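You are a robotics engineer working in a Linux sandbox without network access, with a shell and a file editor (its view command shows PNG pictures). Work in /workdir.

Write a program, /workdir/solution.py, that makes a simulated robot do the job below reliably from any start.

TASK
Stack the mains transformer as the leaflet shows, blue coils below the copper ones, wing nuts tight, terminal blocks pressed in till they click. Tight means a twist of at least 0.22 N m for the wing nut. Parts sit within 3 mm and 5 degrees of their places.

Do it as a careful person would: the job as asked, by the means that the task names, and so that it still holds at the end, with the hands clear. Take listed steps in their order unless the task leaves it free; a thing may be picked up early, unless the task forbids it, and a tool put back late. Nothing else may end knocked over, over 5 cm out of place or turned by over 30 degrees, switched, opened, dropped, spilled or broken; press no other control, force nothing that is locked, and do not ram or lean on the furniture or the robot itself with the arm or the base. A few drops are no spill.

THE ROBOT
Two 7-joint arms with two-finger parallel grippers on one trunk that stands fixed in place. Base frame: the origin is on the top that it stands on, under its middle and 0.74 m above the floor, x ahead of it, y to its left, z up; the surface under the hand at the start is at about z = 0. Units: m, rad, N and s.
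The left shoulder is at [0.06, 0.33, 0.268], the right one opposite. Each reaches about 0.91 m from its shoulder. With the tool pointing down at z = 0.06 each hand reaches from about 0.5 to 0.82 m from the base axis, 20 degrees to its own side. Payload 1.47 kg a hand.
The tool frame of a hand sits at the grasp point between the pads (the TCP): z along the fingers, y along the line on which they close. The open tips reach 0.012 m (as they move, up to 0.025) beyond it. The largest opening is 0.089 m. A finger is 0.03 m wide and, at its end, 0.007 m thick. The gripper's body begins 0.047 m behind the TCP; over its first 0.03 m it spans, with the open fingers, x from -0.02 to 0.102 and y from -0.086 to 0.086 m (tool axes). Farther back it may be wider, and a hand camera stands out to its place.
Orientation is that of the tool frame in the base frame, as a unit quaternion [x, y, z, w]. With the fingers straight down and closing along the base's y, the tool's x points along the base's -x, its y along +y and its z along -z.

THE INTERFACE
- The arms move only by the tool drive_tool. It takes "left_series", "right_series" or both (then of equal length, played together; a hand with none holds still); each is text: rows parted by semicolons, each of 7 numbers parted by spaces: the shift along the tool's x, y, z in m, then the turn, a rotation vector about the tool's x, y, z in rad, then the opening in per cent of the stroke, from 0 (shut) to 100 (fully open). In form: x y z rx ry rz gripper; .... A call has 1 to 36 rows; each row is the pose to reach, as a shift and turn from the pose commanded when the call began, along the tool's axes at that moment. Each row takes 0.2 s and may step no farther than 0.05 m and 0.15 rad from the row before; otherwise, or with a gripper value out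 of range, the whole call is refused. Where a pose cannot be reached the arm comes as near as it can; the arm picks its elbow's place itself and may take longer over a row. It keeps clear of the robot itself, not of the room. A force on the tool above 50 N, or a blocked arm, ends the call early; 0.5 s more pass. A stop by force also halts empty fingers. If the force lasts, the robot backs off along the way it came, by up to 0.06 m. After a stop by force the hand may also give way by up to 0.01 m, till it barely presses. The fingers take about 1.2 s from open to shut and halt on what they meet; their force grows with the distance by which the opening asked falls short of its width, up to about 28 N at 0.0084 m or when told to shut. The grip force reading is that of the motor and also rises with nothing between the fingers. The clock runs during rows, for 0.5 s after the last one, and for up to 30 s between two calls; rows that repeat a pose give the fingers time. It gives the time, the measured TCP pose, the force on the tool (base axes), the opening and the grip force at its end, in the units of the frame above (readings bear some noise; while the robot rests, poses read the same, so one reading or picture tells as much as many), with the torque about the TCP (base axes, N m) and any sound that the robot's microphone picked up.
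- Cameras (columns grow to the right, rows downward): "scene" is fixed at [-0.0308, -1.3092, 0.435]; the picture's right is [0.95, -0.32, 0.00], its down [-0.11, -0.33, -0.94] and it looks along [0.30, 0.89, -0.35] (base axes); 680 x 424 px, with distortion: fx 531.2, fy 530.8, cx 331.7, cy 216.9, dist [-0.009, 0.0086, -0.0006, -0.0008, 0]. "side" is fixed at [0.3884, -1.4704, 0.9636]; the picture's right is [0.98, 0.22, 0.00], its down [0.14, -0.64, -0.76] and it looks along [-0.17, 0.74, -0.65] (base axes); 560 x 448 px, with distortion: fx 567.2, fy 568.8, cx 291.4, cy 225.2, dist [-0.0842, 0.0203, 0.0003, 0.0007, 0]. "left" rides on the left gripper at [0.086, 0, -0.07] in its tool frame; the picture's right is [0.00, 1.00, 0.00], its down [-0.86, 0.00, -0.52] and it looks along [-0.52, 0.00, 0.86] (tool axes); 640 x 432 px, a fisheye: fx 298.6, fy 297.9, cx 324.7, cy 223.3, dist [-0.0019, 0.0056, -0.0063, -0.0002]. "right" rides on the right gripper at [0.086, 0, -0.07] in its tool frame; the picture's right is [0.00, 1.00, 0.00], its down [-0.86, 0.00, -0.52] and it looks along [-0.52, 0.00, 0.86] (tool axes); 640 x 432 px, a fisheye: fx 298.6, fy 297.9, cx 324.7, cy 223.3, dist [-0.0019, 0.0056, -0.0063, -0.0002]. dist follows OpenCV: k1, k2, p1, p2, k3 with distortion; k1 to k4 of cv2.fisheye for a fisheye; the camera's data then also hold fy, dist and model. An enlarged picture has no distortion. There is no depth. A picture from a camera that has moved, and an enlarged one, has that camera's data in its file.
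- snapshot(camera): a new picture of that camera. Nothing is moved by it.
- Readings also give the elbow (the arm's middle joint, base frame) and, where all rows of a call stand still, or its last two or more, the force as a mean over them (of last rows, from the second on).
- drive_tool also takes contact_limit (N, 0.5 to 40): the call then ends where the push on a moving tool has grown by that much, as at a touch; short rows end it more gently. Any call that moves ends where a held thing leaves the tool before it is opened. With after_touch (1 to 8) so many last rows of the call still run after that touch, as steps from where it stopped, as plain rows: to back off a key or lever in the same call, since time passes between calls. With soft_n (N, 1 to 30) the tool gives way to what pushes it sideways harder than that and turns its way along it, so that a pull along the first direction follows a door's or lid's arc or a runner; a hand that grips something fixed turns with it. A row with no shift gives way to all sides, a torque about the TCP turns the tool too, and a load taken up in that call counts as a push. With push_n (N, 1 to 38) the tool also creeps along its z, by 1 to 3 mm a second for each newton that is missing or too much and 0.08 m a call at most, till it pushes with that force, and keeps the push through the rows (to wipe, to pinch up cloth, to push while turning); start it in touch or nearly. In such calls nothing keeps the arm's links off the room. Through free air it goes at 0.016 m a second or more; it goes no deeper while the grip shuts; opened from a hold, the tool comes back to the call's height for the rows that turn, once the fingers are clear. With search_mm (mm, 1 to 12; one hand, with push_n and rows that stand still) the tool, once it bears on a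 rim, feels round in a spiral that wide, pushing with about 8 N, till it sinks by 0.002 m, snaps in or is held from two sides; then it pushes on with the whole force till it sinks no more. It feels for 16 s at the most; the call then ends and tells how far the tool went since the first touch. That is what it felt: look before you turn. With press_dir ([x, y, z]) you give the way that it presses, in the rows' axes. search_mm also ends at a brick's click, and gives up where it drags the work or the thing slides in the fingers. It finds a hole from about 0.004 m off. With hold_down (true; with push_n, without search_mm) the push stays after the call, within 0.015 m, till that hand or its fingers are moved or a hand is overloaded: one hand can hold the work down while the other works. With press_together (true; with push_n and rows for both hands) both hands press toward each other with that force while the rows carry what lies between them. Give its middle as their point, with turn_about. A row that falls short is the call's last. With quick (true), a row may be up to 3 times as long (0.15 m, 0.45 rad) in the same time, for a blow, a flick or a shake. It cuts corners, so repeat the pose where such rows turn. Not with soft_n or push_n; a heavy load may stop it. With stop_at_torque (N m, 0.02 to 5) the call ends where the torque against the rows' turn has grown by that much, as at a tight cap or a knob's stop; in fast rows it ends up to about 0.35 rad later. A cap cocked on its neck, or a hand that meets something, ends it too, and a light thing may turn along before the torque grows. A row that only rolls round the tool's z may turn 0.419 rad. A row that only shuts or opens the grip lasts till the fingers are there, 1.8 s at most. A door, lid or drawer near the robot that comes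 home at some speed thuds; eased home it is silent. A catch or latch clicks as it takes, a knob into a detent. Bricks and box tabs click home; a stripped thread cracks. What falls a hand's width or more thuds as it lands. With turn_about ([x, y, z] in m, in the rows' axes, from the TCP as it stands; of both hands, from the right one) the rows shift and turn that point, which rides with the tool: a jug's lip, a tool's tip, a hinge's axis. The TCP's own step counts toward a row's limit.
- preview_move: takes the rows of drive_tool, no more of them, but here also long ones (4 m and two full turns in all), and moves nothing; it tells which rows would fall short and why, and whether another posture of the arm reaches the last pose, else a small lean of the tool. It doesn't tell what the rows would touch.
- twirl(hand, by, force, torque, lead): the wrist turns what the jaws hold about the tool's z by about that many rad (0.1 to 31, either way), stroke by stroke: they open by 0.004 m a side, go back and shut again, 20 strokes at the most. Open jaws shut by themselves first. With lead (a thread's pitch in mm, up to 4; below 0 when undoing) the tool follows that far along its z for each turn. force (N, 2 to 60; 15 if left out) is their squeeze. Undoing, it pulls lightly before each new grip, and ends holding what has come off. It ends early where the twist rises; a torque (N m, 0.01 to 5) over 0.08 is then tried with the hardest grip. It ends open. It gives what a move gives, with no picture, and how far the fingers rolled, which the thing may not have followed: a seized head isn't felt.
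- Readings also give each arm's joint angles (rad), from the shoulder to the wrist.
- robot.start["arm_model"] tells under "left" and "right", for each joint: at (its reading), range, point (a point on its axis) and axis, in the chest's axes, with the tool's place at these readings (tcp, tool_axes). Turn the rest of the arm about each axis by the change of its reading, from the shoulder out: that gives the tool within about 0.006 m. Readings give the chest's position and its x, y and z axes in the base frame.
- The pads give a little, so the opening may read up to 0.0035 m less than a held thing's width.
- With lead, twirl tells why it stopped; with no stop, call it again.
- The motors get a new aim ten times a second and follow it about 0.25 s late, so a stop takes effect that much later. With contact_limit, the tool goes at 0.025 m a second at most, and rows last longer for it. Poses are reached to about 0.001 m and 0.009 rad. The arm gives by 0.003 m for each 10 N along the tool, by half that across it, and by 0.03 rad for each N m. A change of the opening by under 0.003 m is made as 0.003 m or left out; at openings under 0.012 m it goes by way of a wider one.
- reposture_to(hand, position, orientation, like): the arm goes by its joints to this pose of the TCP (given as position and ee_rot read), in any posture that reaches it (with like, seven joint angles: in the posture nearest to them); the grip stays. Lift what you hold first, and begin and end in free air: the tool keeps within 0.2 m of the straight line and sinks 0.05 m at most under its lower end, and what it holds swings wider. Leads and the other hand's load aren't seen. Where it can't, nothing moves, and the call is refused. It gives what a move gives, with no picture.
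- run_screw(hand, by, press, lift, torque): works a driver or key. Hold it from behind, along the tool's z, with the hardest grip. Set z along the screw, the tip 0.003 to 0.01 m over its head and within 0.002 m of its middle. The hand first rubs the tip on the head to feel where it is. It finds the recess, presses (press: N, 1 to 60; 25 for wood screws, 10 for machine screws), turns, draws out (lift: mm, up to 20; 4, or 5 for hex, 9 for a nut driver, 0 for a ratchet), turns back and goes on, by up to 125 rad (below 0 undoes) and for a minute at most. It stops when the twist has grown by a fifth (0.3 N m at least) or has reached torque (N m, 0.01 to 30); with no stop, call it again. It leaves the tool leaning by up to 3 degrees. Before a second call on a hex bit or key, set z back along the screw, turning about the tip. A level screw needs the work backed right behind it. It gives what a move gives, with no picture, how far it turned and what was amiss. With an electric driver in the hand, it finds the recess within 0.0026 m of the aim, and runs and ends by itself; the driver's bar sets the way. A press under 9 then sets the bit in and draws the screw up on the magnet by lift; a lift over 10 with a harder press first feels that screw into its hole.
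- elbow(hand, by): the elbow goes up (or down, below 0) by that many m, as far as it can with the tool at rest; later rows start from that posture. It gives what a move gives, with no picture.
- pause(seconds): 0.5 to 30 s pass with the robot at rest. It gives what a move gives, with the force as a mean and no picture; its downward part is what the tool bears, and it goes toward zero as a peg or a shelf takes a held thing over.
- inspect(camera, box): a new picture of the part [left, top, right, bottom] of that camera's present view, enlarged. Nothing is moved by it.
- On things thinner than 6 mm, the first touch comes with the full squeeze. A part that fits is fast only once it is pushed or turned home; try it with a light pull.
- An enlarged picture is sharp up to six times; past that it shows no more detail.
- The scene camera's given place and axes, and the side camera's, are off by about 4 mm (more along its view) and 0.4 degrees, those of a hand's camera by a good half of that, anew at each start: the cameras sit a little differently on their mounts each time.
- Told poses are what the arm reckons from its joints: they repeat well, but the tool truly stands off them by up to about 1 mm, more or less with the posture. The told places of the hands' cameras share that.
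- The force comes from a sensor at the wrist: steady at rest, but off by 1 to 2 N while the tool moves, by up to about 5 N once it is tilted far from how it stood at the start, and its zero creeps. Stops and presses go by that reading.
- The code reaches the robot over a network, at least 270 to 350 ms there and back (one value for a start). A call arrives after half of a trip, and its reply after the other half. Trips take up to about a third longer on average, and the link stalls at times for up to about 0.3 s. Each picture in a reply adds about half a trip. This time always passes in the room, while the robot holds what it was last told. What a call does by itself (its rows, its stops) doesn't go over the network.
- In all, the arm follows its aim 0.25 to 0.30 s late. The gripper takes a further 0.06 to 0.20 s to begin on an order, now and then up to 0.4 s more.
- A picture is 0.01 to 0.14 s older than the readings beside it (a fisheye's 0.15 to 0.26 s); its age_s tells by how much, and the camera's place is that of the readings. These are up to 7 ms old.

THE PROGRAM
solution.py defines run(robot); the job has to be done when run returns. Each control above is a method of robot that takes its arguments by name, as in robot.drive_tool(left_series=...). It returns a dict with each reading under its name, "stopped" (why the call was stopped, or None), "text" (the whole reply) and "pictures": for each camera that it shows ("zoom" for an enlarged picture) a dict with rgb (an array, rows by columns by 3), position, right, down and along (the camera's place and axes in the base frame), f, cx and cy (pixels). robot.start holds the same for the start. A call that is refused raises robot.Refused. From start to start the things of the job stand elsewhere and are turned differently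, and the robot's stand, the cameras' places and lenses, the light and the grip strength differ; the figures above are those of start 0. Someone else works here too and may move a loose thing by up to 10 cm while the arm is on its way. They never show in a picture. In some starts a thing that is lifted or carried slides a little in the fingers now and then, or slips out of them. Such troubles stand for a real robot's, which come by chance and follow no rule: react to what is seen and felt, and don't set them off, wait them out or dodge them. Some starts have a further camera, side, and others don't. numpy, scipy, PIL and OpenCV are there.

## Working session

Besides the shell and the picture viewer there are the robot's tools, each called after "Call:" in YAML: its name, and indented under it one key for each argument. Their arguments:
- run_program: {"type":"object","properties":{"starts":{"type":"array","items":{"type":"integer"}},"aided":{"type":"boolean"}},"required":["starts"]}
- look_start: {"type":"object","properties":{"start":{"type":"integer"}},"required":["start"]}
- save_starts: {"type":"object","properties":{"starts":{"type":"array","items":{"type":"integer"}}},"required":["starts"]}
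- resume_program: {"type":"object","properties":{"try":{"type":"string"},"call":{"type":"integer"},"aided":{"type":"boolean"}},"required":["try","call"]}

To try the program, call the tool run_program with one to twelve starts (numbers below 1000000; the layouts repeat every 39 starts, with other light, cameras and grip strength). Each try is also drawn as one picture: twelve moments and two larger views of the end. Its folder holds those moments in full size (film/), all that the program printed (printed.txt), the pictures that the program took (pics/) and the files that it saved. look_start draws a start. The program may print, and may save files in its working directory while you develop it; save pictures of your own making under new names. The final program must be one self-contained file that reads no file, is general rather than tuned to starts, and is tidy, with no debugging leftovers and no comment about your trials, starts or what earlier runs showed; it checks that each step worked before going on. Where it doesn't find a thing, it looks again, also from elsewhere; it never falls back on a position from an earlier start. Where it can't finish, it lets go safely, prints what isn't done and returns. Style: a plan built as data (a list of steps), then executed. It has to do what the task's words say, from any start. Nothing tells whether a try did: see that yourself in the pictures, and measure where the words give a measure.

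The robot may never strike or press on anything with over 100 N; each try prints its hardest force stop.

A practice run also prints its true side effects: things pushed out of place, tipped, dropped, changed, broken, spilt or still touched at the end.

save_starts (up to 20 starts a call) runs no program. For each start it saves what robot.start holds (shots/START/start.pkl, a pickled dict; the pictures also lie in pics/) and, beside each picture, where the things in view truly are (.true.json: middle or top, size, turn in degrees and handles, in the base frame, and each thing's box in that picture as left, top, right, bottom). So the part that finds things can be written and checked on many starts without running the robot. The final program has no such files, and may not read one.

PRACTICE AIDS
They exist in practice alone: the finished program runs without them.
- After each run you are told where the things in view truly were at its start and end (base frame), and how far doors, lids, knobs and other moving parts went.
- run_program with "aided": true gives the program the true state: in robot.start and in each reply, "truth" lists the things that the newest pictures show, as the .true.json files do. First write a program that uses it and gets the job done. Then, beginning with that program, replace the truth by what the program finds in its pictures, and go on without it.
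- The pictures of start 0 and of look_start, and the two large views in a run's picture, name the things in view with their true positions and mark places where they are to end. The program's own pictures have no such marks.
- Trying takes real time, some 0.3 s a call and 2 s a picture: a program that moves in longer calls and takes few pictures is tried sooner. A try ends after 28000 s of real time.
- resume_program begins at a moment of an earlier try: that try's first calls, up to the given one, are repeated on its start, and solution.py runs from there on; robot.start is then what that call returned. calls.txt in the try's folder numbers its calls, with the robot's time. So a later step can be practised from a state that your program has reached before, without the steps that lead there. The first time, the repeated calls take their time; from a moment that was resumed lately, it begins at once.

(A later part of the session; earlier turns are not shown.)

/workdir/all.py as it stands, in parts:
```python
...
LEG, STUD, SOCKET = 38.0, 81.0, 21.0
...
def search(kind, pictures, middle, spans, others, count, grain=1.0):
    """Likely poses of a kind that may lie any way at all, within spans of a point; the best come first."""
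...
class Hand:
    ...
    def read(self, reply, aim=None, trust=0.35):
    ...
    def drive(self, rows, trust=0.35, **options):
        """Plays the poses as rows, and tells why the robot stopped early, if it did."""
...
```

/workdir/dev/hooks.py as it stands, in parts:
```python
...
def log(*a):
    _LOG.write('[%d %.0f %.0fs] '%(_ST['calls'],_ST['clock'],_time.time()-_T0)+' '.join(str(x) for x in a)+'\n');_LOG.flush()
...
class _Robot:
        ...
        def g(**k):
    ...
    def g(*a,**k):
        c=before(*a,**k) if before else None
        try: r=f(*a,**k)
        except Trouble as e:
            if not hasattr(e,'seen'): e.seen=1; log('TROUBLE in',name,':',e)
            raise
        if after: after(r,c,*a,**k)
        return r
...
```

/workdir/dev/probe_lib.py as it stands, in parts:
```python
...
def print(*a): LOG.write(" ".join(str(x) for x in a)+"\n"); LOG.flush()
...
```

```bash
cd /workdir && cat > dev/nutgrips.py <<'EOF'
import glob,re,sys
for f in sorted(glob.glob('/workdir/runs/0*/log.txt')):
    run=f.split('/')[3]
    if int(run[:3])<int(sys.argv[1]): continue
    L=open(f).read().split('\n')
    idx=[i for i,l in enumerate(L) if '] LEG ' in l]+[len(L)]
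    for a,b in zip(idx,idx[1:]):
        m=re.search(r'LEG nut \(\S+ \S+ (\S+) y\S+ t(\S+)\) (\w)\w+ w(\d+) \(\S+ \S+ (\S+) h\S+ l(\S+)\) -> .* l(\S+)\) (\w+)',L[a])
        if not m: continue
        ops=[];res='ok';z=None;t0=None
        for l in L[a:b]:
            x=re.search(r'\[\d+ (\d+) .*\. drive.* \(\S+ \S+ (\S+) h.* op (\S+) g(\d+)',l)
            if x and (ops or int(x.group(4))>8 and float(x.group(3))<float(m.group(4))+3):
                if ops and float(x.group(3))>42: break
                t0=t0 or int(x.group(1));z=z or x.group(2);ops.append(x.group(3));t=int(x.group(1))-t0
            if 'TROUBLE' in l: res=l.split(':')[-1].replace('the ','')[:22];break
        if 'differ' in res or 'not where' in res: continue
        print(run[1:].replace('_start','.').ljust(6),'z%s t%-4s %s w%s z%s l%s>%s'%(m.group(1),m.group(2),m.group(3),m.group(4),m.group(5),m.group(6),m.group(7)),m.group(8)[0],z,'%ds'%t if ops else '',' '.join(ops[:2]+['..']+ops[2:][-2:]),res)
EOF
python3 dev/nutgrips.py 37 | sort -k3,3 -k2,2 | cut -c1-130
```

```text
39.5   z10.5 t0.0  l w38 z34.9 l-0>0 l 35.0 1s 37.6 26.0 ..  nut slipped from fing
39.8   z10.5 t0.0  l w38 z34.9 l-0>-0 l 35.7 1s 37.7 25.5 ..  nut slipped from fing
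39.8   z10.5 t0.0  l w38 z34.9 l-0>0 l 34.7 11s 38.1 38.1 .. 38.1 25.9  nut slipped from fing
37.2   z8.0 t0.0  l w39 z28.2 l-15>-15 s 28.5 6s 38.9 38.9 .. 0.0  nut slipped from fing
37.9   z8.0 t0.0  r w39 z28.2 l-15>75 l 28.2 14s 38.9 38.4 .. 38.4 38.4  nut is not seen in fi
38.0   z8.0 t0.0  l w39 z28.2 l-15>75 l 28.3 26s 38.7 38.7 .. 38.7 38.7 ok
38.0   z8.0 t0.0  r w28 z25.8 l0>0 s 25.2 16s 19.5 19.5 .. 34.5 34.5 ok
38.2   z8.0 t0.0  l w39 z28.2 l-15>-15 s 28.9 18s 38.9 38.9 .. 38.9 38.9 ok
38.2   z8.0 t0.0  r w39 z28.2 l-15>75 l 28.9 20s 38.9 38.9 .. 38.9 38.9 ok
38.9   z8.0 t0.0  r w39 z28.2 l-15>75 l 27.9 20s 38.9 38.9 .. 38.9 38.9 ok
38.9   z8.0 t0.0  r w39 z28.2 l-15>75 l 28.2 24s 38.9 38.9 .. 38.9 38.9 ok
39.1   z8.0 t0.0  r w39 z27.3 l-0>90 l 27.6 15s 38.7 38.7 .. 38.7 38.7 ok
39.1   z8.0 t0.0  r w39 z29.5 l30>30 s 29.5 30s 38.7 38.7 .. 38.7 38.7 ok
39.4   z8.0 t0.0  l w39 z28.4 l-15>-15 s 28.2 16s 38.7 38.7 .. 38.7 38.7 ok
39.4   z8.0 t0.0  r w39 z28.2 l-15>75 l 28.3 5s 38.7 38.7 .. 26.7  nut slipped from fing
39.5   z8.0 t0.0  l w39 z28.2 l-15>75 l None  ..  nut lies a little dif
39.5   z8.0 t0.0  r w39 z28.9 l45>45 s 29.2 17s 38.9 38.9 .. 38.9 38.9 ok
39.7   z8.0 t0.0  r w39 z27.3 l-0>-0 s 27.6 14s 38.9 38.9 .. 38.9 38.9 ok
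39.7   z8.0 t0.0  r w39 z28.2 l-15>75 l 28.6 19s 38.9 38.9 .. 38.9 38.9 ok
39.8   z8.0 t0.0  l w39 z28.2 l-15>75 l 28.5 20s 38.9 38.9 .. 38.9 38.9 ok
39.8   z8.0 t0.0  r w39 z29.7 l-30>60 l 28.8 3s 38.9 38.9 .. 26.6  nut slipped from fing
39.19  z10.5 t0.0  r w38 z34.9 l-0>-0 l 34.6 14s 37.5 37.5 .. 37.5 25.5  nut slipped from fing
38.15  z18.0 t0.0  l w39 z38.2 l-15>-15 s None  ..  nut lies a little dif
39.13  z18.0 t0.0  r w39 z38.2 l-15>75 l None  ..  nut lies a little dif
39.15  z18.0 t0.0  l w39 z38.4 l-15>-15 s None  ..  nut lies a little dif
39.18  z18.0 t0.0  r w39 z37.3 l-0>90 l None  ..  nut lies a little dif
37.10  z8.0 t0.0  r w39 z27.3 l0>-0 s 27.7 10s 38.7 38.7 .. 38.7 38.7 ok
37.10  z8.0 t0.0  r w39 z28.2 l-15>75 l 28.1 19s 38.7 38.7 .. 38.7 38.7 ok
37.10  z8.0 t0.0  r w39 z28.2 l-15>75 l None  ..  right arm finds no wa
37.10  z8.0 t0.0  r w39 z28.2 l-15>75 l None  ..  right arm finds no wa
37.11  z8.0 t0.0  r w39 z27.3 l-0>90 l 27.6 20s 38.7 38.7 .. 38.7 38.7 ok
37.11  z8.0 t0.0  r w39 z27.3 l-0>90 l None  ..  core is not seen wher
37.11  z8.0 t0.0  r w39 z27.3 l-0>90 l None  ..  right arm finds no wa
37.11  z8.0 t0.0  r w39 z28.2 l-15>-15 s 28.2 14s 38.7 38.7 .. 38.7 38.7 ok
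37.14  z8.0 t0.0  l w39 z28.2 l-15>75 l 28.5 14s 38.8 38.8 .. 38.8 38.8 ok
37.14  z8.0 t0.0  r w39 z28.2 l-15>75 l 28.2 16s 38.8 38.8 .. 38.8 38.8 ok
38.12  z8.0 t0.0  r w39 z28.2 l-15>75 l 28.5 19s 38.9 38.9 .. 38.9 38.9 ok
38.13  z8.0 t0.0  l w39 z29.5 l30>30 s 29.5 20s 38.9 38.9 .. 38.9 38.9 ok
38.17  z8.0 t0.0  r w39 z27.3 l0>-0 s 27.5 17s 38.9 38.9 .. 38.9 38.9 ok
38.17  z8.0 t0.0  r w39 z28.2 l-15>75 l 27.8 18s 38.9 38.9 .. 38.9 38.9 ok
39.13  z8.0 t0.0  r w39 z28.4 l-15>-15 s 28.5 15s 38.9 38.9 .. 38.9 38.9 ok
39.16  z8.0 t0.0  l w39 z28.2 l-15>75 l 27.7 21s 38.7 38.7 .. 38.7 38.7 ok
39.16  z8.0 t0.0  r w39 z29.7 l-30>60 l 28.6 20s 38.7 38.7 .. 38.7 38.7 ok
39.18  z8.0 t0.0  r w30 z35.1 l-30>-30 s 35.7 17s 11.1 11.1 .. 36.3 36.3 ok
39.19  z8.0 t0.0  r w39 z29.5 l30>30 s 29.9 20s 38.7 38.7 .. 38.4 38.4 ok
39.19  z8.0 t0.0  r w39 z29.7 l-30>60 l 28.3 18s 38.7 38.7 .. 38.7 38.7 ok
38.0   z8.0 t18.3 r w38 z25.1 l-0>90 l 24.6 22s 38.0 38.0 .. 38.0 38.0 ok
38.2   z8.0 t18.3 l w38 z25.2 l-0>90 l 24.5 15s 38.0 38.0 .. 37.6 37.6 ok
39.1   z8.0 t18.3 l w38 z25.1 l-0>90 l 32.1 0s 25.5 .. ok
39.1   z8.0 t18.3 l w38 z25.2 l-0>-0 s 32.4 0s 25.5 .. ok
39.1   z8.0 t18.3 l w38 z25.2 l0>90 l 32.6 0s 25.5 .. ok
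39.1   z8.0 t18.3 l w38 z28.4 l-15>75 l 28.1 9s 38.0 38.0 .. 25.5  nut slipped from fing
39.1   z8.0 t18.3 r w38 z28.4 l-15>75 l None  ..  fingers met something
39.4   z8.0 t18.3 l w38 z25.2 l0>90 l 24.7 14s 38.0 38.0 .. 37.5 37.5 ok
39.4   z8.0 t18.3 l w38 z28.4 l-15>75 l None  ..  nut lies a little dif
39.4   z8.0 t18.3 r w38 z25.1 l-0>90 l 24.7 17s 38.0 38.0 .. 37.5 37.5 ok
39.4   z8.0 t18.3 r w38 z28.4 l-15>75 l None  ..  fingers did not close
39.5   z8.0 t18.3 r w38 z25.1 l0>90 l 24.6 7s 37.9 37.9 .. 25.2  nut slipped from fing
39.5   z8.0 t18.3 r w38 z25.1 l0>90 l None  ..  fingers did not close
39.7   z8.0 t18.3 l w38 z25.1 l-0>90 l 24.2 14s 38.1 38.1 .. 37.7 37.7 ok
39.8   z8.0 t18.3 l w38 z25.2 l-0>90 l None  ..  fingers did not close
39.8   z8.0 t18.3 r w18 z30.4 l-30>-30 s 31.2 14s 14.1 13.3 .. 24.1 24.1 ok
38.12  z18.0 t18.3 r w38 z35.1 l-0>90 l 34.0 13s 37.7 37.7 .. 37.7 37.7  nut stops short of it
38.15  z18.0 t18.3 l w38 z38.4 l-15>-15 s 37.1 0s 0.0 .. ok
39.13  z18.0 t18.3 r w38 z35.2 l-0>90 l 34.5 17s 38.1 38.1 .. 37.7 37.7 ok
39.15  z18.0 t18.3 l w38 z38.4 l-15>-15 s None  ..  fingers did not close
39.18  z18.0 t18.3 r w38 z35.1 l-0>90 l 35.0 17s 38.1 38.1 .. 37.5 37.5 ok
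37.10  z8.0 t18.3 r w38 z25.1 l-0>90 l 24.8 16s 38.1 38.1 .. 37.1 37.1 ok
37.11  z8.0 t18.3 l w38 z25.1 l-0>90 l 24.5 17s 38.1 37.8 .. 37.8 37.8 ok
38.13  z8.0 t18.3 r w38 z25.2 l-0>90 l 25.0 16s 38.1 38.1 .. 38.1 38.1 ok
38.17  z8.0 t18.3 l w38 z25.2 l-0>90 l 24.5 24s 38.0 38.0 .. 37.3 37.3 ok
39.13  z8.0 t18.3 r w38 z25.1 l-0>90 l 24.6 21s 38.1 38.1 .. 38.1 38.1 ok
39.18  z8.0 t18.3 l w16 z30.5 l-30>-30 s 29.3 14s 15.6 15.6 .. 21.9 39.9 ok
39.18  z8.0 t18.3 l w16 z30.5 l-30>-30 s 29.4 12s 15.6 15.6 .. 21.9 39.9  nut did not get to it
39.18  z8.0 t18.3 l w16 z30.5 l-30>-30 s 29.4 15s 15.6 15.6 .. 21.9 39.9 ok
39.18  z8.0 t18.3 l w16 z30.5 l-30>-30 s 29.5 13s 15.6 15.6 .. 22.5 40.5 ok
39.18  z8.0 t18.3 l w22 z30.4 l-30>-30 s 29.5 13s 15.6 15.6 .. 28.5 28.5 ok
39.19  z8.0 t18.3 r w38 z25.1 l-0>90 l 25.0 1s 37.5 26.1 ..  nut slipped from fing
39.4   z7.0 t32.0 r w39 z25.5 l-2>30 s 25.5 14s 38.7 38.7 .. 38.7 38.7 ok
```

```bash
cd /workdir && wc -l src/*.py && cat src/g_worker.py
```

```text
   135 src/a_geometry.py
   335 src/b_shapes.py
   485 src/c_vision.py
   304 src/d_arm.py
   180 src/e_bench.py
   305 src/f_planner.py
   544 src/g_worker.py
    48 src/h_plan.py
  2336 total
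# ---------------------------------------------------------------- working with the hands

KNOWN_SUPPORT, SEEN_SUPPORT, GOOD_SUPPORT = 0.45, 0.6, 0.8
SIDE_STEP, HOVER = 45 * MM, 12 * MM
NEAR_BY, FROM_AFAR = 0.21, 0.32      # heights of the tool for looking round a point
ON_STUD = np.array([0.5 * MM, 0.5 * MM, 3 * MM, 0.01, 0.01, 0.1])
PITCH, WINGS_BELOW_TCP, WING_ROOM = 1.25 * MM, 28.2 * MM, 48 * MM
STROKE_END, FAST_ROLL, TIGHT = 1.3, 0.4, 0.36
NUT_DOWN, STROKES_A_NUT = (BAR_TOP + 3 + 10.5) * MM, 36
CLICK_PUSH, LEGS_A_PART = 26, 14
SHALLOW_GRIP = 0.6      # for a grip that costs more, the finger tips feel for the floor
STANDING = np.array([1.5 * MM, 1.5 * MM, 0.7 * MM, 0.003, 0.003, 0.02])
FEELERS = MM * np.array([(0, 0), (1, 0), (-1, 0), (0, 1), (0, -1), (1.2, 1.2), (-1.2, 1.2), (-1.2, -1.2), (1.2, -1.2)])
# Hand, place of the TCP and heading for pictures of the bench; the second round looks from elsewhere.
SURVEYS = [[("left", 0.33, 0.17, 0), ("left", 0.36, 0.4, 0), ("right", 0.33, -0.8, 0), ("right", 0.33, -0.55, 0),
            ("right", 0.36, -0.3, 0), ("right", 0.33, -0.05, 0)],
           [("right", x, y, heading) for x, heading in ((0.22, -QUARTER), (0.42, QUARTER))
            for y in (-0.68, -0.48, -0.15, 0.02)]
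           + [("left", x, y, heading) for x, heading in ((0.22, -QUARTER), (0.42, QUARTER)) for y in (0.15, 0.5)]]
TILES = list(itertools.product((0.15, 0.43), (-0.39, -0.13, 0.13, 0.39)))     # to search, with y from the core


class Worker:
    def __init__(self, robot):
        self.robot, self.bench = robot, Bench()
        self.hands = {name: Hand(robot, name) for name in ("right", "left")}
        self.planner = Planner(self.bench, list(self.hands.values()))
        self.parked = set()

    # ---- getting about

    def travel(self, hand, pose, onward=()):
        for other in self.hands.values():
            if other is not hand:
                self.park(other)
        self.swing(hand, pose, onward)

    def swing(self, hand, pose, onward=()):
        """Goes to the pose, in a posture from which the poses onward can be reached too."""
        self.parked.discard(hand)
        if np.linalg.norm(to_twist(inverse(hand.pose) @ pose) * (1, 1, 1, 0.1, 0.1, 0.1)) < 12 * MM:
            return hand.follow([pose])
        hand.lift_elbow()
        for straighten in (False, True):
            if straighten:
                self.straighten(hand, pose)
            path = self.planner.path(hand, pose, onward)
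            if path:
                with contextlib.suppress(OutOfReach):
                    return hand.follow(path)
        raise OutOfReach(f"the {hand.name} arm finds no way there")

    def straighten(self, hand, goal):
        """Rises, and goes by the joints to a plain posture high up on the way to the goal."""
        first, last = polar(np.array([hand.pose, goal]) @ shift(z=-WRIST), hand.arm.base)
        hops = np.linspace(first, last, 2 + int(abs(last - first)[1] / 1.1))
        plain = np.array([from_polar((np.clip(radius, 0.32, 0.42), bearing, 0.4, 0, 0), hand.arm.base)
                          for radius, bearing in hops[:, :2]])
        plain[-1] = plain[-1] @ turn(Z, np.clip(last[3], -2.4, 2.4))
        for height in (0.24, 0.36):
            with contextlib.suppress(OutOfReach):
                hand.follow([shift(*(plain[0] - hand.aim)[:2, 3] * (height > 0.3) / 2, max(height - hand.aim[2, 3], 0))
                             @ hand.aim])
        for pose in plain:
            if hand.pose[2, 3] < HIGH_UP or not hand.reposture(pose):
                hand.follow(self.planner.retreat(hand, pose))
                if hand.pose[2, 3] > HIGH_UP:
                    hand.reposture(pose)

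    def park(self, hand):
        if hand not in self.parked:
            self.swing(hand, from_polar((0.34, math.copysign(1.2, hand.arm.base[1]), 0.36, 0, 0), hand.arm.base))
            self.parked.add(hand)

    # ---- looking

    def survey(self, stations):
        pictures = []
        for name, x, y, heading in stations:
            if self.bench.area[1] - 0.15 < y < self.bench.area[3] + 0.15:
                with contextlib.suppress(Trouble):
                    self.travel(self.hands[name], tool_pose((x, y, 0.38), heading, 0.26))
                    pictures.append(self.hands[name].snapshot())
        return pictures

    def find_kinds(self, kinds, pictures):
        """Finds the core and the things of the kinds, adding rounds of pictures until none is missing."""
        bench = self.bench
        bench.things = bench.of_kind("robot")
        for count, stations in enumerate(SURVEYS, 1):
            if len(pictures) < count:
                pictures.append(self.survey(stations))
            views = sum(pictures[:count], [])
            if (bench.of_kind("core") or bench.find_core(views)) and bench.find_kit(kinds, views):
                break
        if not bench.of_kind("core"):
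            raise GiveUp("the core is not to be seen")

    def find_everything(self):
        """Finds the large things, fits the cameras' mounts on them, and then finds all things anew."""
        pictures = []
        self.find_kinds(LANDMARKS, pictures)
        for hand in self.hands.values():
            self.calibrate(hand)
        self.find_kinds(KIT, pictures)

    def look_round(self, hand, point, height, size):
        """Enlarged pictures of a point from several sides, with the tool about so high above the bench."""
        radius, bearing = polar(shift(*point), hand.arm.base)[:2]
        middle = from_polar((np.clip(radius, 0.22, 0.62 - 0.4 * height), bearing, height, 0, 0), hand.arm.base)[:3, 3]
        poses = np.array([tool_pose(middle + lift * UP, bearing - twist, lean) @ shift(0.3 * (height - NEAR_BY))
                          for twist, lean, lift in ((-2.0, 0, 0), (-0.7, 0.45, 0), (0.6, 0, 0.1), (1.9, -0.15, 0))])
        pictures, hand.asked = [], STROKE
        for pose in poses[self.planner.are_free(hand, poses)]:
            with contextlib.suppress(Trouble):
                self.travel(hand, pose)
                pictures.append(hand.zoom(point, size))
        return pictures

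    def look_about(self, point, height, size):
        """Such pictures by the hand that is at ease there, and by the other one if that gets too few."""
        pictures = []
        for hand in self.planner.hands_for(shift(*point)):
            if len(pictures) < 3:
                self.calibrate(hand)
                pictures += self.look_round(hand, point, height, size)
        return pictures

    def calibrate(self, hand):
        """Fits the camera's mount to views of one thing from several sides."""
        def remoteness(thing):
            return abs(polar(thing.pose, hand.arm.base)[0] - 0.42)

        things = [thing for thing in self.bench.besides(*self.bench.fitted)
                  if thing.kind in ("core", *LANDMARKS) and remoteness(thing) < 0.17]
        for thing in sorted(things, key=lambda thing: remoteness(thing) - 2 * thing.shape.radius)[:2]:
            if hand.calibrated:
                break
            others = self.bench.besides(thing)
            pictures = self.look_round(hand, thing.pose[:3, 3] + 0.03 * UP, NEAR_BY, 2.2 * thing.shape.radius + 0.02)
            if len(pictures) > 2:
                pose = fit_mount(thing, pictures, others)
                hand.calibrated = min(support(thing.shape, pose, [each], others) for each in pictures) > SEEN_SUPPORT
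                thing.pose, hand.mount_error = (pose, hand.mount_error) if hand.calibrated else (thing.pose, np.eye(4))

    def measure(self, thing, pictures, play, spans, least=SEEN_SUPPORT):
        """Fits the thing anew, and tells whether the pictures bear it out."""
        shape, others, step = thing.shape, self.bench.besides(thing), max(1.2 * MM, spans[X] / 25)
        starts = [thing.pose, sweep(shape, thing.pose, pictures, others, spans, step)]
        poses = [refine(shape, start, pictures, others, play, reach=1.25 * step) for start in starts]
        scores = [support(shape, pose, pictures, others) for pose in poses]
        best = int(scores[1] > scores[0] + 0.02)
        thing.score = scores[best]
        if thing.score > least:
            thing.pose = poses[best]
        return thing.score > least

    def look_at(self, hand, thing):
        """Measures a thing that lies free from close by, and tells whether it is there."""
        picture = hand.zoom(thing.pose[:3, 3], 2 * thing.shape.radius + 0.03)
        spans = (7 * MM, 7 * MM, 0, 0, 0, 0.12 if len(thing.shape.alike) < 24 or abs(thing.pose[2, Z]) < 0.9 else 0)
        fits = []
        for thing.pose in similar_poses(thing.shape, thing.pose):
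            self.measure(thing, [picture], ON_TOP, spans)
            fits.append((thing.score - 0.1 * bool(fits), thing.pose))
        thing.score, thing.pose = max(fits, key=lambda fit: fit[0])
        return thing.score > SEEN_SUPPORT

    def look_wide(self, place):
        return self.look_about(np.array([*place[:2, 3], 0.03]), FROM_AFAR, 0.4)

    def clues(self, kind, near):
        """Rounds of guesses worth a closer look: round the pose near, and then all over the bench."""
        core = self.bench.of_kind("core")[0]
        tiles = [shift(x, self.bench.room.pose[1, 3] + y) for x, y in TILES]
        for count, place in enumerate([near, *sorted(tiles, key=lambda tile: gap_between(tile, near))]):
            pictures = self.look_wide(place)
            if len(pictures) > 1:
                if not count and gap_between(near, core.pose) < 0.12:
                    with contextlib.suppress(Moved):
                        self.measure_holder(core, pictures)
                guesses = self.bench.guesses(kind, place, pictures)
                yield [guess.pose for rank, guess in enumerate(guesses[:4]) if self.bench.covers(guess.pose)
                       and guess.score > (KNOWN_SUPPORT if count else 0.1 * rank)]

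    def seek(self, kind, near):
        """Finds one more thing of the kind, and makes sure of it from close by."""
        best = Thing(kind, near)
        for guesses in self.clues(kind, near):
            for guess in guesses:
                height, size = max(NEAR_BY, guess[2, 3] + 0.12), 2 * best.shape.radius + 0.07
                pictures = self.look_about(guess[:3, 3], height, size)
                if len(pictures) > 1:
                    best = max(best, self.bench.locate(kind, guess, pictures), key=lambda each: each.score)
                if best.score > GOOD_SUPPORT:
                    break
            if best.score > SEEN_SUPPORT:
                self.bench.things.append(best)
                return best
        raise GiveUp(f"a {kind} is nowhere to be seen")

    def find_again(self, thing):
        self.bench.things.remove(thing)
        return self.seek(thing.kind, thing.pose)

    def measure_load(self, hand):
        """Fits the load in the fingers, and tells whether it is seen there."""
        thing, gripped = hand.load, hand.pose @ hand.gripped
        picture = hand.zoom(gripped[:3, 3], 2 * thing.shape.radius + 0.02)
        pose, score, slid = fit_load(thing.shape, gripped, picture, self.bench.besides(thing))
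        if score > SEEN_SUPPORT:
            thing.pose, hand.in_hand = pose, inverse(hand.pose) @ pose
            hand.gripped = hand.in_hand if slid else hand.gripped
        return score > SEEN_SUPPORT

    def measure_holder(self, holder, pictures, widest=15 * MM):
        """Fits what a part goes onto. It stands level, but each arm sees it a little differently."""
        fitted, before = self.bench.fitted, holder.pose
        level = fitted[holder].pose[2, 3] if holder in fitted else 0.0
        holder.pose = shift(*before[:2, 3], level) @ turn(Z, math.atan2(before[1, 0], before[0, 0]))
        if not any(self.measure(holder, pictures, STANDING, (span, span, 0, 0, 0, 6 * span), least)
                   for span, least in ((3.6 * MM, SEEN_SUPPORT), (widest, KNOWN_SUPPORT))):
            raise Moved(f"the {holder.kind} is not seen where it was")
        for thing, seat in fitted.items():
            if seat.holder is holder:
                thing.pose = holder.pose @ inverse(before) @ thing.pose

    # ---- taking and putting

    def take(self, leg):
        thing, hand, width, planned, way = leg.thing, leg.hand, leg.grip.width, leg.start, way_up(leg.start)
        hand.asked = width + 2 * FINGER_ROOM
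        self.travel(hand, raised(planned, LOOK_HEIGHT, way), [raised(planned, LOOK_HEIGHT / 2, way), planned])
        if not self.look_at(hand, thing):
            raise Lost(f"the {thing.kind} is not where it was")
        grasp = leg.start
        if gap_between(grasp, planned) > 7 * MM or angle_between(grasp, planned) > 0.12:
            raise Replan(f"the {thing.kind} lies a little differently")
        hand.follow([raised(grasp, 45 * MM, way)])
        short = hand.lower(raised(grasp, 4 * MM, way), 3, 3 * MM, way) + 4 * MM
        if short < 6 * MM:
            sunk_tips = moved_balls(raised(grasp, -3 * MM, way), tip_balls(width))
            on_floor = clearance(sunk_tips, self.bench.obstacles(hand, thing)) < -1.5 * MM
            feel = 4 * MM * (leg.grip.cost > SHALLOW_GRIP and on_floor)
            short = hand.lower(raised(grasp, -feel, way), 2, 1 * MM - feel / 8, way) - feel
        if short > 2.5 * MM:
            hand.follow([raised(grasp, LOOK_HEIGHT, way)])
            raise Trouble(f"the fingers met something beside the {thing.kind}")
        hand.empty = max(width - 7 * MM, EMPTY) if not leg.grip.rough else EMPTY
        hand.set_fingers(max(hand.empty - 5 * MM, 0))
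        if hand.opening < hand.empty or abs(hand.opening - width + 1 * MM) > 2.5 * MM and not leg.grip.rough:
            hand.set_fingers(width + 2 * FINGER_ROOM)
            hand.follow([raised(grasp, LOOK_HEIGHT, way)])
            raise Trouble(f"the fingers did not close on the {thing.kind}")
        hand.load, leg.taken_at, hand.in_hand = thing, thing.pose, inverse(hand.pose) @ thing.pose
        hand.in_hand = make_pose(inverse(leg.grip.tool)[:3, :3], hand.in_hand[:3, 3])
        hand.in_hand[1, 3] = inverse(leg.grip.tool)[1, 3]
        hand.gripped = hand.in_hand

    def viewpoint(self, leg, side):
        """A tool pose above the seat, to one side and drawn back, from which the camera sees the holder."""
        seat, hand, poses = leg.seat, leg.hand, []
        height = max(seat.rise + LOOK_HEIGHT / 2, STUD_TOP * MM + 0.03 - seat.place[2, 3])
        above = raised(leg.end, max(height * (seat.holder.kind != "board"), 0.045))
        ahead, across = unit(np.cross(above[:3, Y], -UP)), above[:3, Y]
        for tool in (above @ turn(Y, -share * lean_of(above)) for share in (0, 0.35, 0.7, 1)):
            back = 0.03 + 0.11 * max(math.sin(lean_of(tool)), 0) ** 2
            poses += [shift(*(side * share * SIDE_STEP * across - (back - less) * ahead)) @ tool
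                      for less in (0, 0.03, -0.03, 0.06) for share in (1, 0.5)]
        foot = seat.place[:3, 3] * (1, 1, 0)
        eye = hand.lens.told_mount[:3, 3]
        in_sight = ~hidden_by(hand_solids(STROKE)[:1], eye, np.array([to_local(pose, foot) for pose in poses]), -8 * MM)
        return poses[np.argmax(self.planner.are_free(hand, np.array(poses)) * (1 + in_sight))]

    @staticmethod
    def seat_picture(leg):
        return leg.hand.zoom(leg.seat.place[:3, 3] + leg.seat.rise / 2 * UP, max(0.16, 2.4 * leg.thing.shape.radius))

    def view_holder(self, leg):
        """Measures what the part goes onto from both sides, in the posture in which it will be put there."""
        leg.views = []
        for side in (1, -1) if leg.seat.holder else ():
            self.travel(leg.hand, self.viewpoint(leg, side))
            leg.views.append(self.seat_picture(leg))
        if leg.views:
            self.measure_holder(leg.seat.holder, leg.views)

    def align(self, leg):
        """Brings the load just above its seat, and measures both once more."""
        hand, seat, holder = leg.hand, leg.seat, leg.seat.holder
        for _ in range(3):
            tool = seat.place @ inverse(hand.in_hand)
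            self.travel(hand, raised(tool, seat.rise + HOVER * (1 if holder else 3)), [raised(tool, seat.rise / 2), tool])
            expected = inverse(seat.place) @ hand.load.pose
            if not self.measure_load(hand) and holder:
                raise Trouble(f"the {hand.load.kind} is not seen in the fingers")
            if holder:
                picture, others = self.seat_picture(leg), self.bench.besides(holder)
                if len(picture.visible_edges(holder.shape, holder.pose, others)) > 40 and (
                        support(holder.shape, holder.pose, [picture], others) < 0.2):
                    raise Moved(f"the {holder.kind} has moved")
                self.measure_holder(holder, [*leg.views, picture])
            change = to_twist(inverse(expected) @ inverse(seat.place) @ hand.load.pose)
            if np.linalg.norm(change * (1, 1, 1, 0.03, 0.03, 0.03)) < 1.2 * MM:
                return

    def enter(self, hand, seat):
        """Starts the load over or into its holder, feeling round where it bears on the rim."""
        started = max(seat.rise - 6 * MM, hand.load.shape.dip)
        for x, y in FEELERS:
            tool = shift(x, y) @ seat.place @ inverse(hand.in_hand)
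            if x or y:
                hand.follow([raised(tool, seat.rise + 2 * MM)])
            if hand.sink(raised(tool, started), 6, 1 * MM) < 1.7 * MM:
                return tool
        hand.rise(LOOK_HEIGHT / 2)
        raise Trouble(f"the {hand.load.kind} does not fit onto the {seat.holder.kind}")

    def put(self, leg):
        """Lowers the load into its seat. Where the finger tips touch first, it is let go from there."""
        hand, seat, thing = leg.hand, leg.seat, leg.thing
        self.align(leg)
        tool = self.enter(hand, seat) if seat.rise > 6 * MM else seat.place @ inverse(hand.in_hand)
        if seat.rise > 12 * MM or not seat.holder:
            hand.sink(raised(tool, 5 * MM), 7, 4 * MM)
        short = hand.sink(raised(tool, -1.5 * MM), 3, 1 * MM) - 1.5 * MM
        tips = moved_balls(tool, tip_balls(hand.opening))
        overhang = max(floor_of(thing.shape, seat.place) - (tips[:, 2] - tips[:, 3]).min(), 0)
        if seat.holder and short > 3 * MM + overhang * (not thing.shape.spins):
            raise Trouble(f"the {thing.kind} stops short of its seat")
        self.let_go(leg)
        if not (leg.last and thing.shape.spins):
            if not self.look_at(hand, thing) or leg.last and not seat.holds(thing):
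                raise Lost(f"the {thing.kind} is not seen where it was put")

    @staticmethod
    def let_go(leg):
        hand = leg.hand
        hand.load, leg.thing.pose = None, leg.seat.place
        width = max(leg.grip.width, hand.opening)
        hand.set_fingers(width + 2 * LET_GO_ROOM)
        hand.rise(leg.seat.rise + LOOK_HEIGHT / 2)
        hand.set_fingers(width + 4 * FINGER_ROOM)

    @staticmethod
    def free(hand):
        """Opens the fingers that have lost their load, and lifts them clear of what they may have closed on."""
        if hand.load:
            hand.load = None
            hand.set_fingers(max(hand.opening + 2 * LET_GO_ROOM, hand.empty + 2 * FINGER_ROOM))
            with contextlib.suppress(Blocked, OutOfReach):
                hand.rise(np.clip(STUD_TOP * MM + 0.03 - hand.pose[2, 3], 2 * MM, LOOK_HEIGHT))

    def screw(self, leg):
        """Sets the nut on the end of its stud, and runs it down."""
        self.put(leg)
        self.tighten(leg.thing, leg.seat)

    def tighten(self, nut, seat, snug=False):
        """Runs a nut down with the hand that is at ease there; if that is hindered, the hands take turns."""
        for hand in self.planner.hands_for(seat.place) * 2:
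            try:
                self.calibrate(hand)
                return self.run_down(hand, nut, seat, snug)
            except (Blocked, OutOfReach) as trouble:
                print(f"{trouble}; trying again")
                hand.set_fingers(WING_ROOM)
        raise GiveUp("no hand can turn the nut")

    def run_down(self, hand, nut, seat, snug):
        """Turns a nut by its wings, half a turn at a time, until it is down and bears the twist."""
        bearing = polar(seat.place, hand.arm.base)[1]
        hand.asked = WING_ROOM
        self.travel(hand, raised(self.over_wings(nut, nut.pose[:3, 3], bearing), LOOK_HEIGHT / 2))
        self.measure_nut(hand, nut, seat)
        axis, tight = nut.pose[:3, 3], False
        for stroke in range(STROKES_A_NUT):
            starting = nut.pose[2, 3] > seat.place[2, 3] - 1.2 * PITCH
            grasp = self.over_wings(nut, axis, bearing)
            hand.follow([shift(*grasp[:3, 3] - hand.aim[:3, 3]) @ hand.aim])
            hand.roll(axis, wrapped(heading_of(hand.aim) - bearing) - wrapped(heading_of(grasp) - bearing), FAST_ROLL)
            hand.set_fingers(0)
            angle, sunk = wrapped(heading_of(grasp) - bearing) + STROKE_END, 0.0
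            if starting:
                snug = hand.roll(axis, angle, FAST_ROLL, push_n=4 + min(stroke // 3, 5), stop_at_torque=0.15)
            elif not snug:
                sunk = PITCH * angle / (2 * math.pi)
                snug = hand.roll(axis, angle, FAST_ROLL, sunk, stop_at_torque=0.12)
            if snug and nut.pose[2, 3] > NUT_DOWN + 2.5 * MM:
                hand.roll(axis, wrapped(heading_of(hand.aim) - bearing) - STROKE_END, FAST_ROLL / 2)
            elif snug:
                tight = self.twist(hand, axis)
            nut.pose = shift(*axis[:2], nut.pose[2, 3] - sunk * (not snug)) @ turn(Z, heading_of(hand.pose))
            force = hand.force
            hand.set_fingers(WING_ROOM)
            axis = axis + 0.1 * MM * (force - hand.force)
            if starting or snug or stroke % 3 == 0:
                self.measure_nut(hand, nut, seat)
            if tight:
                break
            snug = False
        hand.rise(LOOK_HEIGHT / 2)
        if not tight:
            raise GiveUp("the nut does not come tight")

    @staticmethod
    def twist(hand, axis):
        """Turns on in small steps, and tells whether the twist has come up to TIGHT."""
        for _ in range(12):
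            hand.roll(axis, 0.08, 0.04)
            if hand.torque[Z] > TIGHT:
                return True
        return False

    @staticmethod
    def over_wings(nut, axis, bearing):
        """The tool pose for pinching the wings' faces that leaves the wrist most room to turn on."""
        ahead = (math.atan2(nut.pose[1, 0], nut.pose[0, 0]) - bearing + STROKE_END - 0.5) % math.pi + 0.5
        return tool_pose((*axis[:2], nut.pose[2, 3] + WINGS_BELOW_TCP), bearing - STROKE_END + ahead)

    def measure_nut(self, hand, nut, seat):
        """Fits the nut on its stud; as its wings may lie in any direction, that is searched if need be."""
        picture = hand.zoom(nut.pose[:3, 3], 0.06)
        if not any(self.measure(nut, [picture], ON_STUD, spans) for spans in (
                (0, 0, 3.6 * MM, 0, 0, 0.3), (2.4 * MM, 2.4 * MM, 6 * MM, 0, 0, QUARTER))) or (
                gap_between(nut.pose, seat.place) > 4 * MM):
            hand.rise(LOOK_HEIGHT / 2)
            raise Lost("the nut is not on its stud")

    def plug(self, leg):
        """Feels the terminal's pegs into their holes and presses until it clicks."""
        hand, seat, thing = leg.hand, leg.seat, leg.thing
        self.align(leg)
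        hand.heard = ""
        hand.lower(seat.place @ inverse(hand.in_hand), 2, 0.5 * MM)
        hand.drive([hand.aim] * 3, push_n=CLICK_PUSH, search_mm=4)
        if not hand.clicked:
            if not self.measure_load(hand) or np.linalg.norm((thing.pose - seat.place)[:3, 3]) > 3.5 * MM:
                raise Trouble("the terminal's pegs did not find their holes")
        self.let_go(leg)
        if not hand.clicked:
            above = tool_pose(seat.place[:3, 3], heading_of(hand.pose)) @ shift(z=-tip_reach(0) - 9 * MM)
            hand.asked = 0
            hand.follow([raised(above, 25 * MM), raised(above, 10 * MM)])
            hand.lower(above, 3, 1 * MM)
            hand.drive([hand.aim] * 8, push_n=CLICK_PUSH + 6)
            hand.rise(LOOK_HEIGHT / 2)
        if not hand.clicked:
            raise Trouble("the terminal did not click")

    # ---- a step from start to end

    def deliver(self, leg, finish):
        """Brings the load into the leg's seat, or else sets it down for a new grip; tells whether it is fitted."""
        hand = leg.hand
        for attempt in range(5):
            try:
                if attempt:
                    self.view_holder(leg)
                else:
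                    hand.rise(40 * MM)
                (finish if leg.last else Worker.put)(self, leg)
                return leg.last
            except Trouble as trouble:
                if isinstance(trouble, (Lost, GiveUp)) or not hand.load:
                    raise
                print(f"{trouble}; trying again")
                depth = (leg.seat.place - hand.load.pose)[2, 3] + leg.seat.rise
                if gap_between(hand.load.pose, leg.seat.place) < 0.02:
                    with contextlib.suppress(Blocked, OutOfReach):
                        hand.rise(max(depth + LOOK_HEIGHT / 2, 2 * MM))
                if attempt or isinstance(trouble, (Blocked, OutOfReach)):
                    self.planner.failed += [(hand, leg.end)] * 2
                    leg = self.planner.way_out(leg)
        raise GiveUp(f"the {hand.load.kind} cannot be set down")

    def put_right(self, views):
        """Looks at the parts that merely stand on the stack, and puts back one that has been nudged."""
        for thing, seat in list(self.bench.fitted.items()):
            if not seat.rise:
                seen = self.measure(thing, views, STANDING, (7 * MM, 7 * MM, 0, 0, 0, 0.15))
                if not (seen and seat.holds(thing)):
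                    del self.bench.fitted[thing]
                    if not seen:
                        self.find_again(thing)
                    self.fit(thing.kind, seat, Worker.put)
                    raise Replan(f"the {thing.kind} had to be put right")

    def fit(self, kind, seat, finish):
        """Brings a part of the kind to the seat, with stops on the way where needed."""
        bench = self.bench
        loose = bench.loose(kind) or [self.seek(kind, seat.place)]
        thing = min(loose, key=lambda each: gap_between(each.pose, seat.place))
        for _ in range(LEGS_A_PART):
            if finish is Worker.put and seat.holds(thing):
                break
            try:
                leg = self.planner.first_leg(thing, seat)
                target = leg.end
                self.calibrate(leg.hand)
                self.view_holder(leg)
                if leg.last and kind == "bar":
                    self.put_right(leg.views)
                target = leg.start
                self.take(leg)
                if self.deliver(leg, finish):
                    break
            except Lost as trouble:
                print(f"{trouble}; looking for it")
                for hand in self.hands.values():
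                    self.free(hand)
                thing = self.find_again(thing)
            except Trouble as trouble:
                if isinstance(trouble, GiveUp) or leg.hand.load:
                    raise
                print(f"{trouble}; trying again")
                if not isinstance(trouble, Replan):
                    self.planner.failed.append((leg.hand, target))
                if isinstance(trouble, Moved):
                    with contextlib.suppress(Moved):
                        self.measure_holder(leg.seat.holder, self.look_wide(leg.seat.holder.pose), 0.11)
        else:
            raise GiveUp(f"the {kind} did not get to its place")
        bench.fitted[thing] = seat

    def retighten(self):
        """Tries the nuts again, since tightening one may ease the other."""
        for nut, seat in self.bench.fitted.items():
            if nut.kind == "nut":
                self.tighten(nut, seat, snug=True)

    def withdraw(self):
        """Sets down what is still held, and takes the hands out of the way."""
        for hand in self.hands.values():
            with contextlib.suppress(Trouble, self.robot.Refused):
                if hand.load:
                    hand.lower(raised(hand.aim, -hand.load.pose[2, 3]), 3, 4 * MM)
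                    hand.load = None
                    hand.set_fingers(hand.opening + 2 * FINGER_ROOM)
                    hand.rise(LOOK_HEIGHT)
            with contextlib.suppress(Trouble, self.robot.Refused):
                self.park(hand)
```

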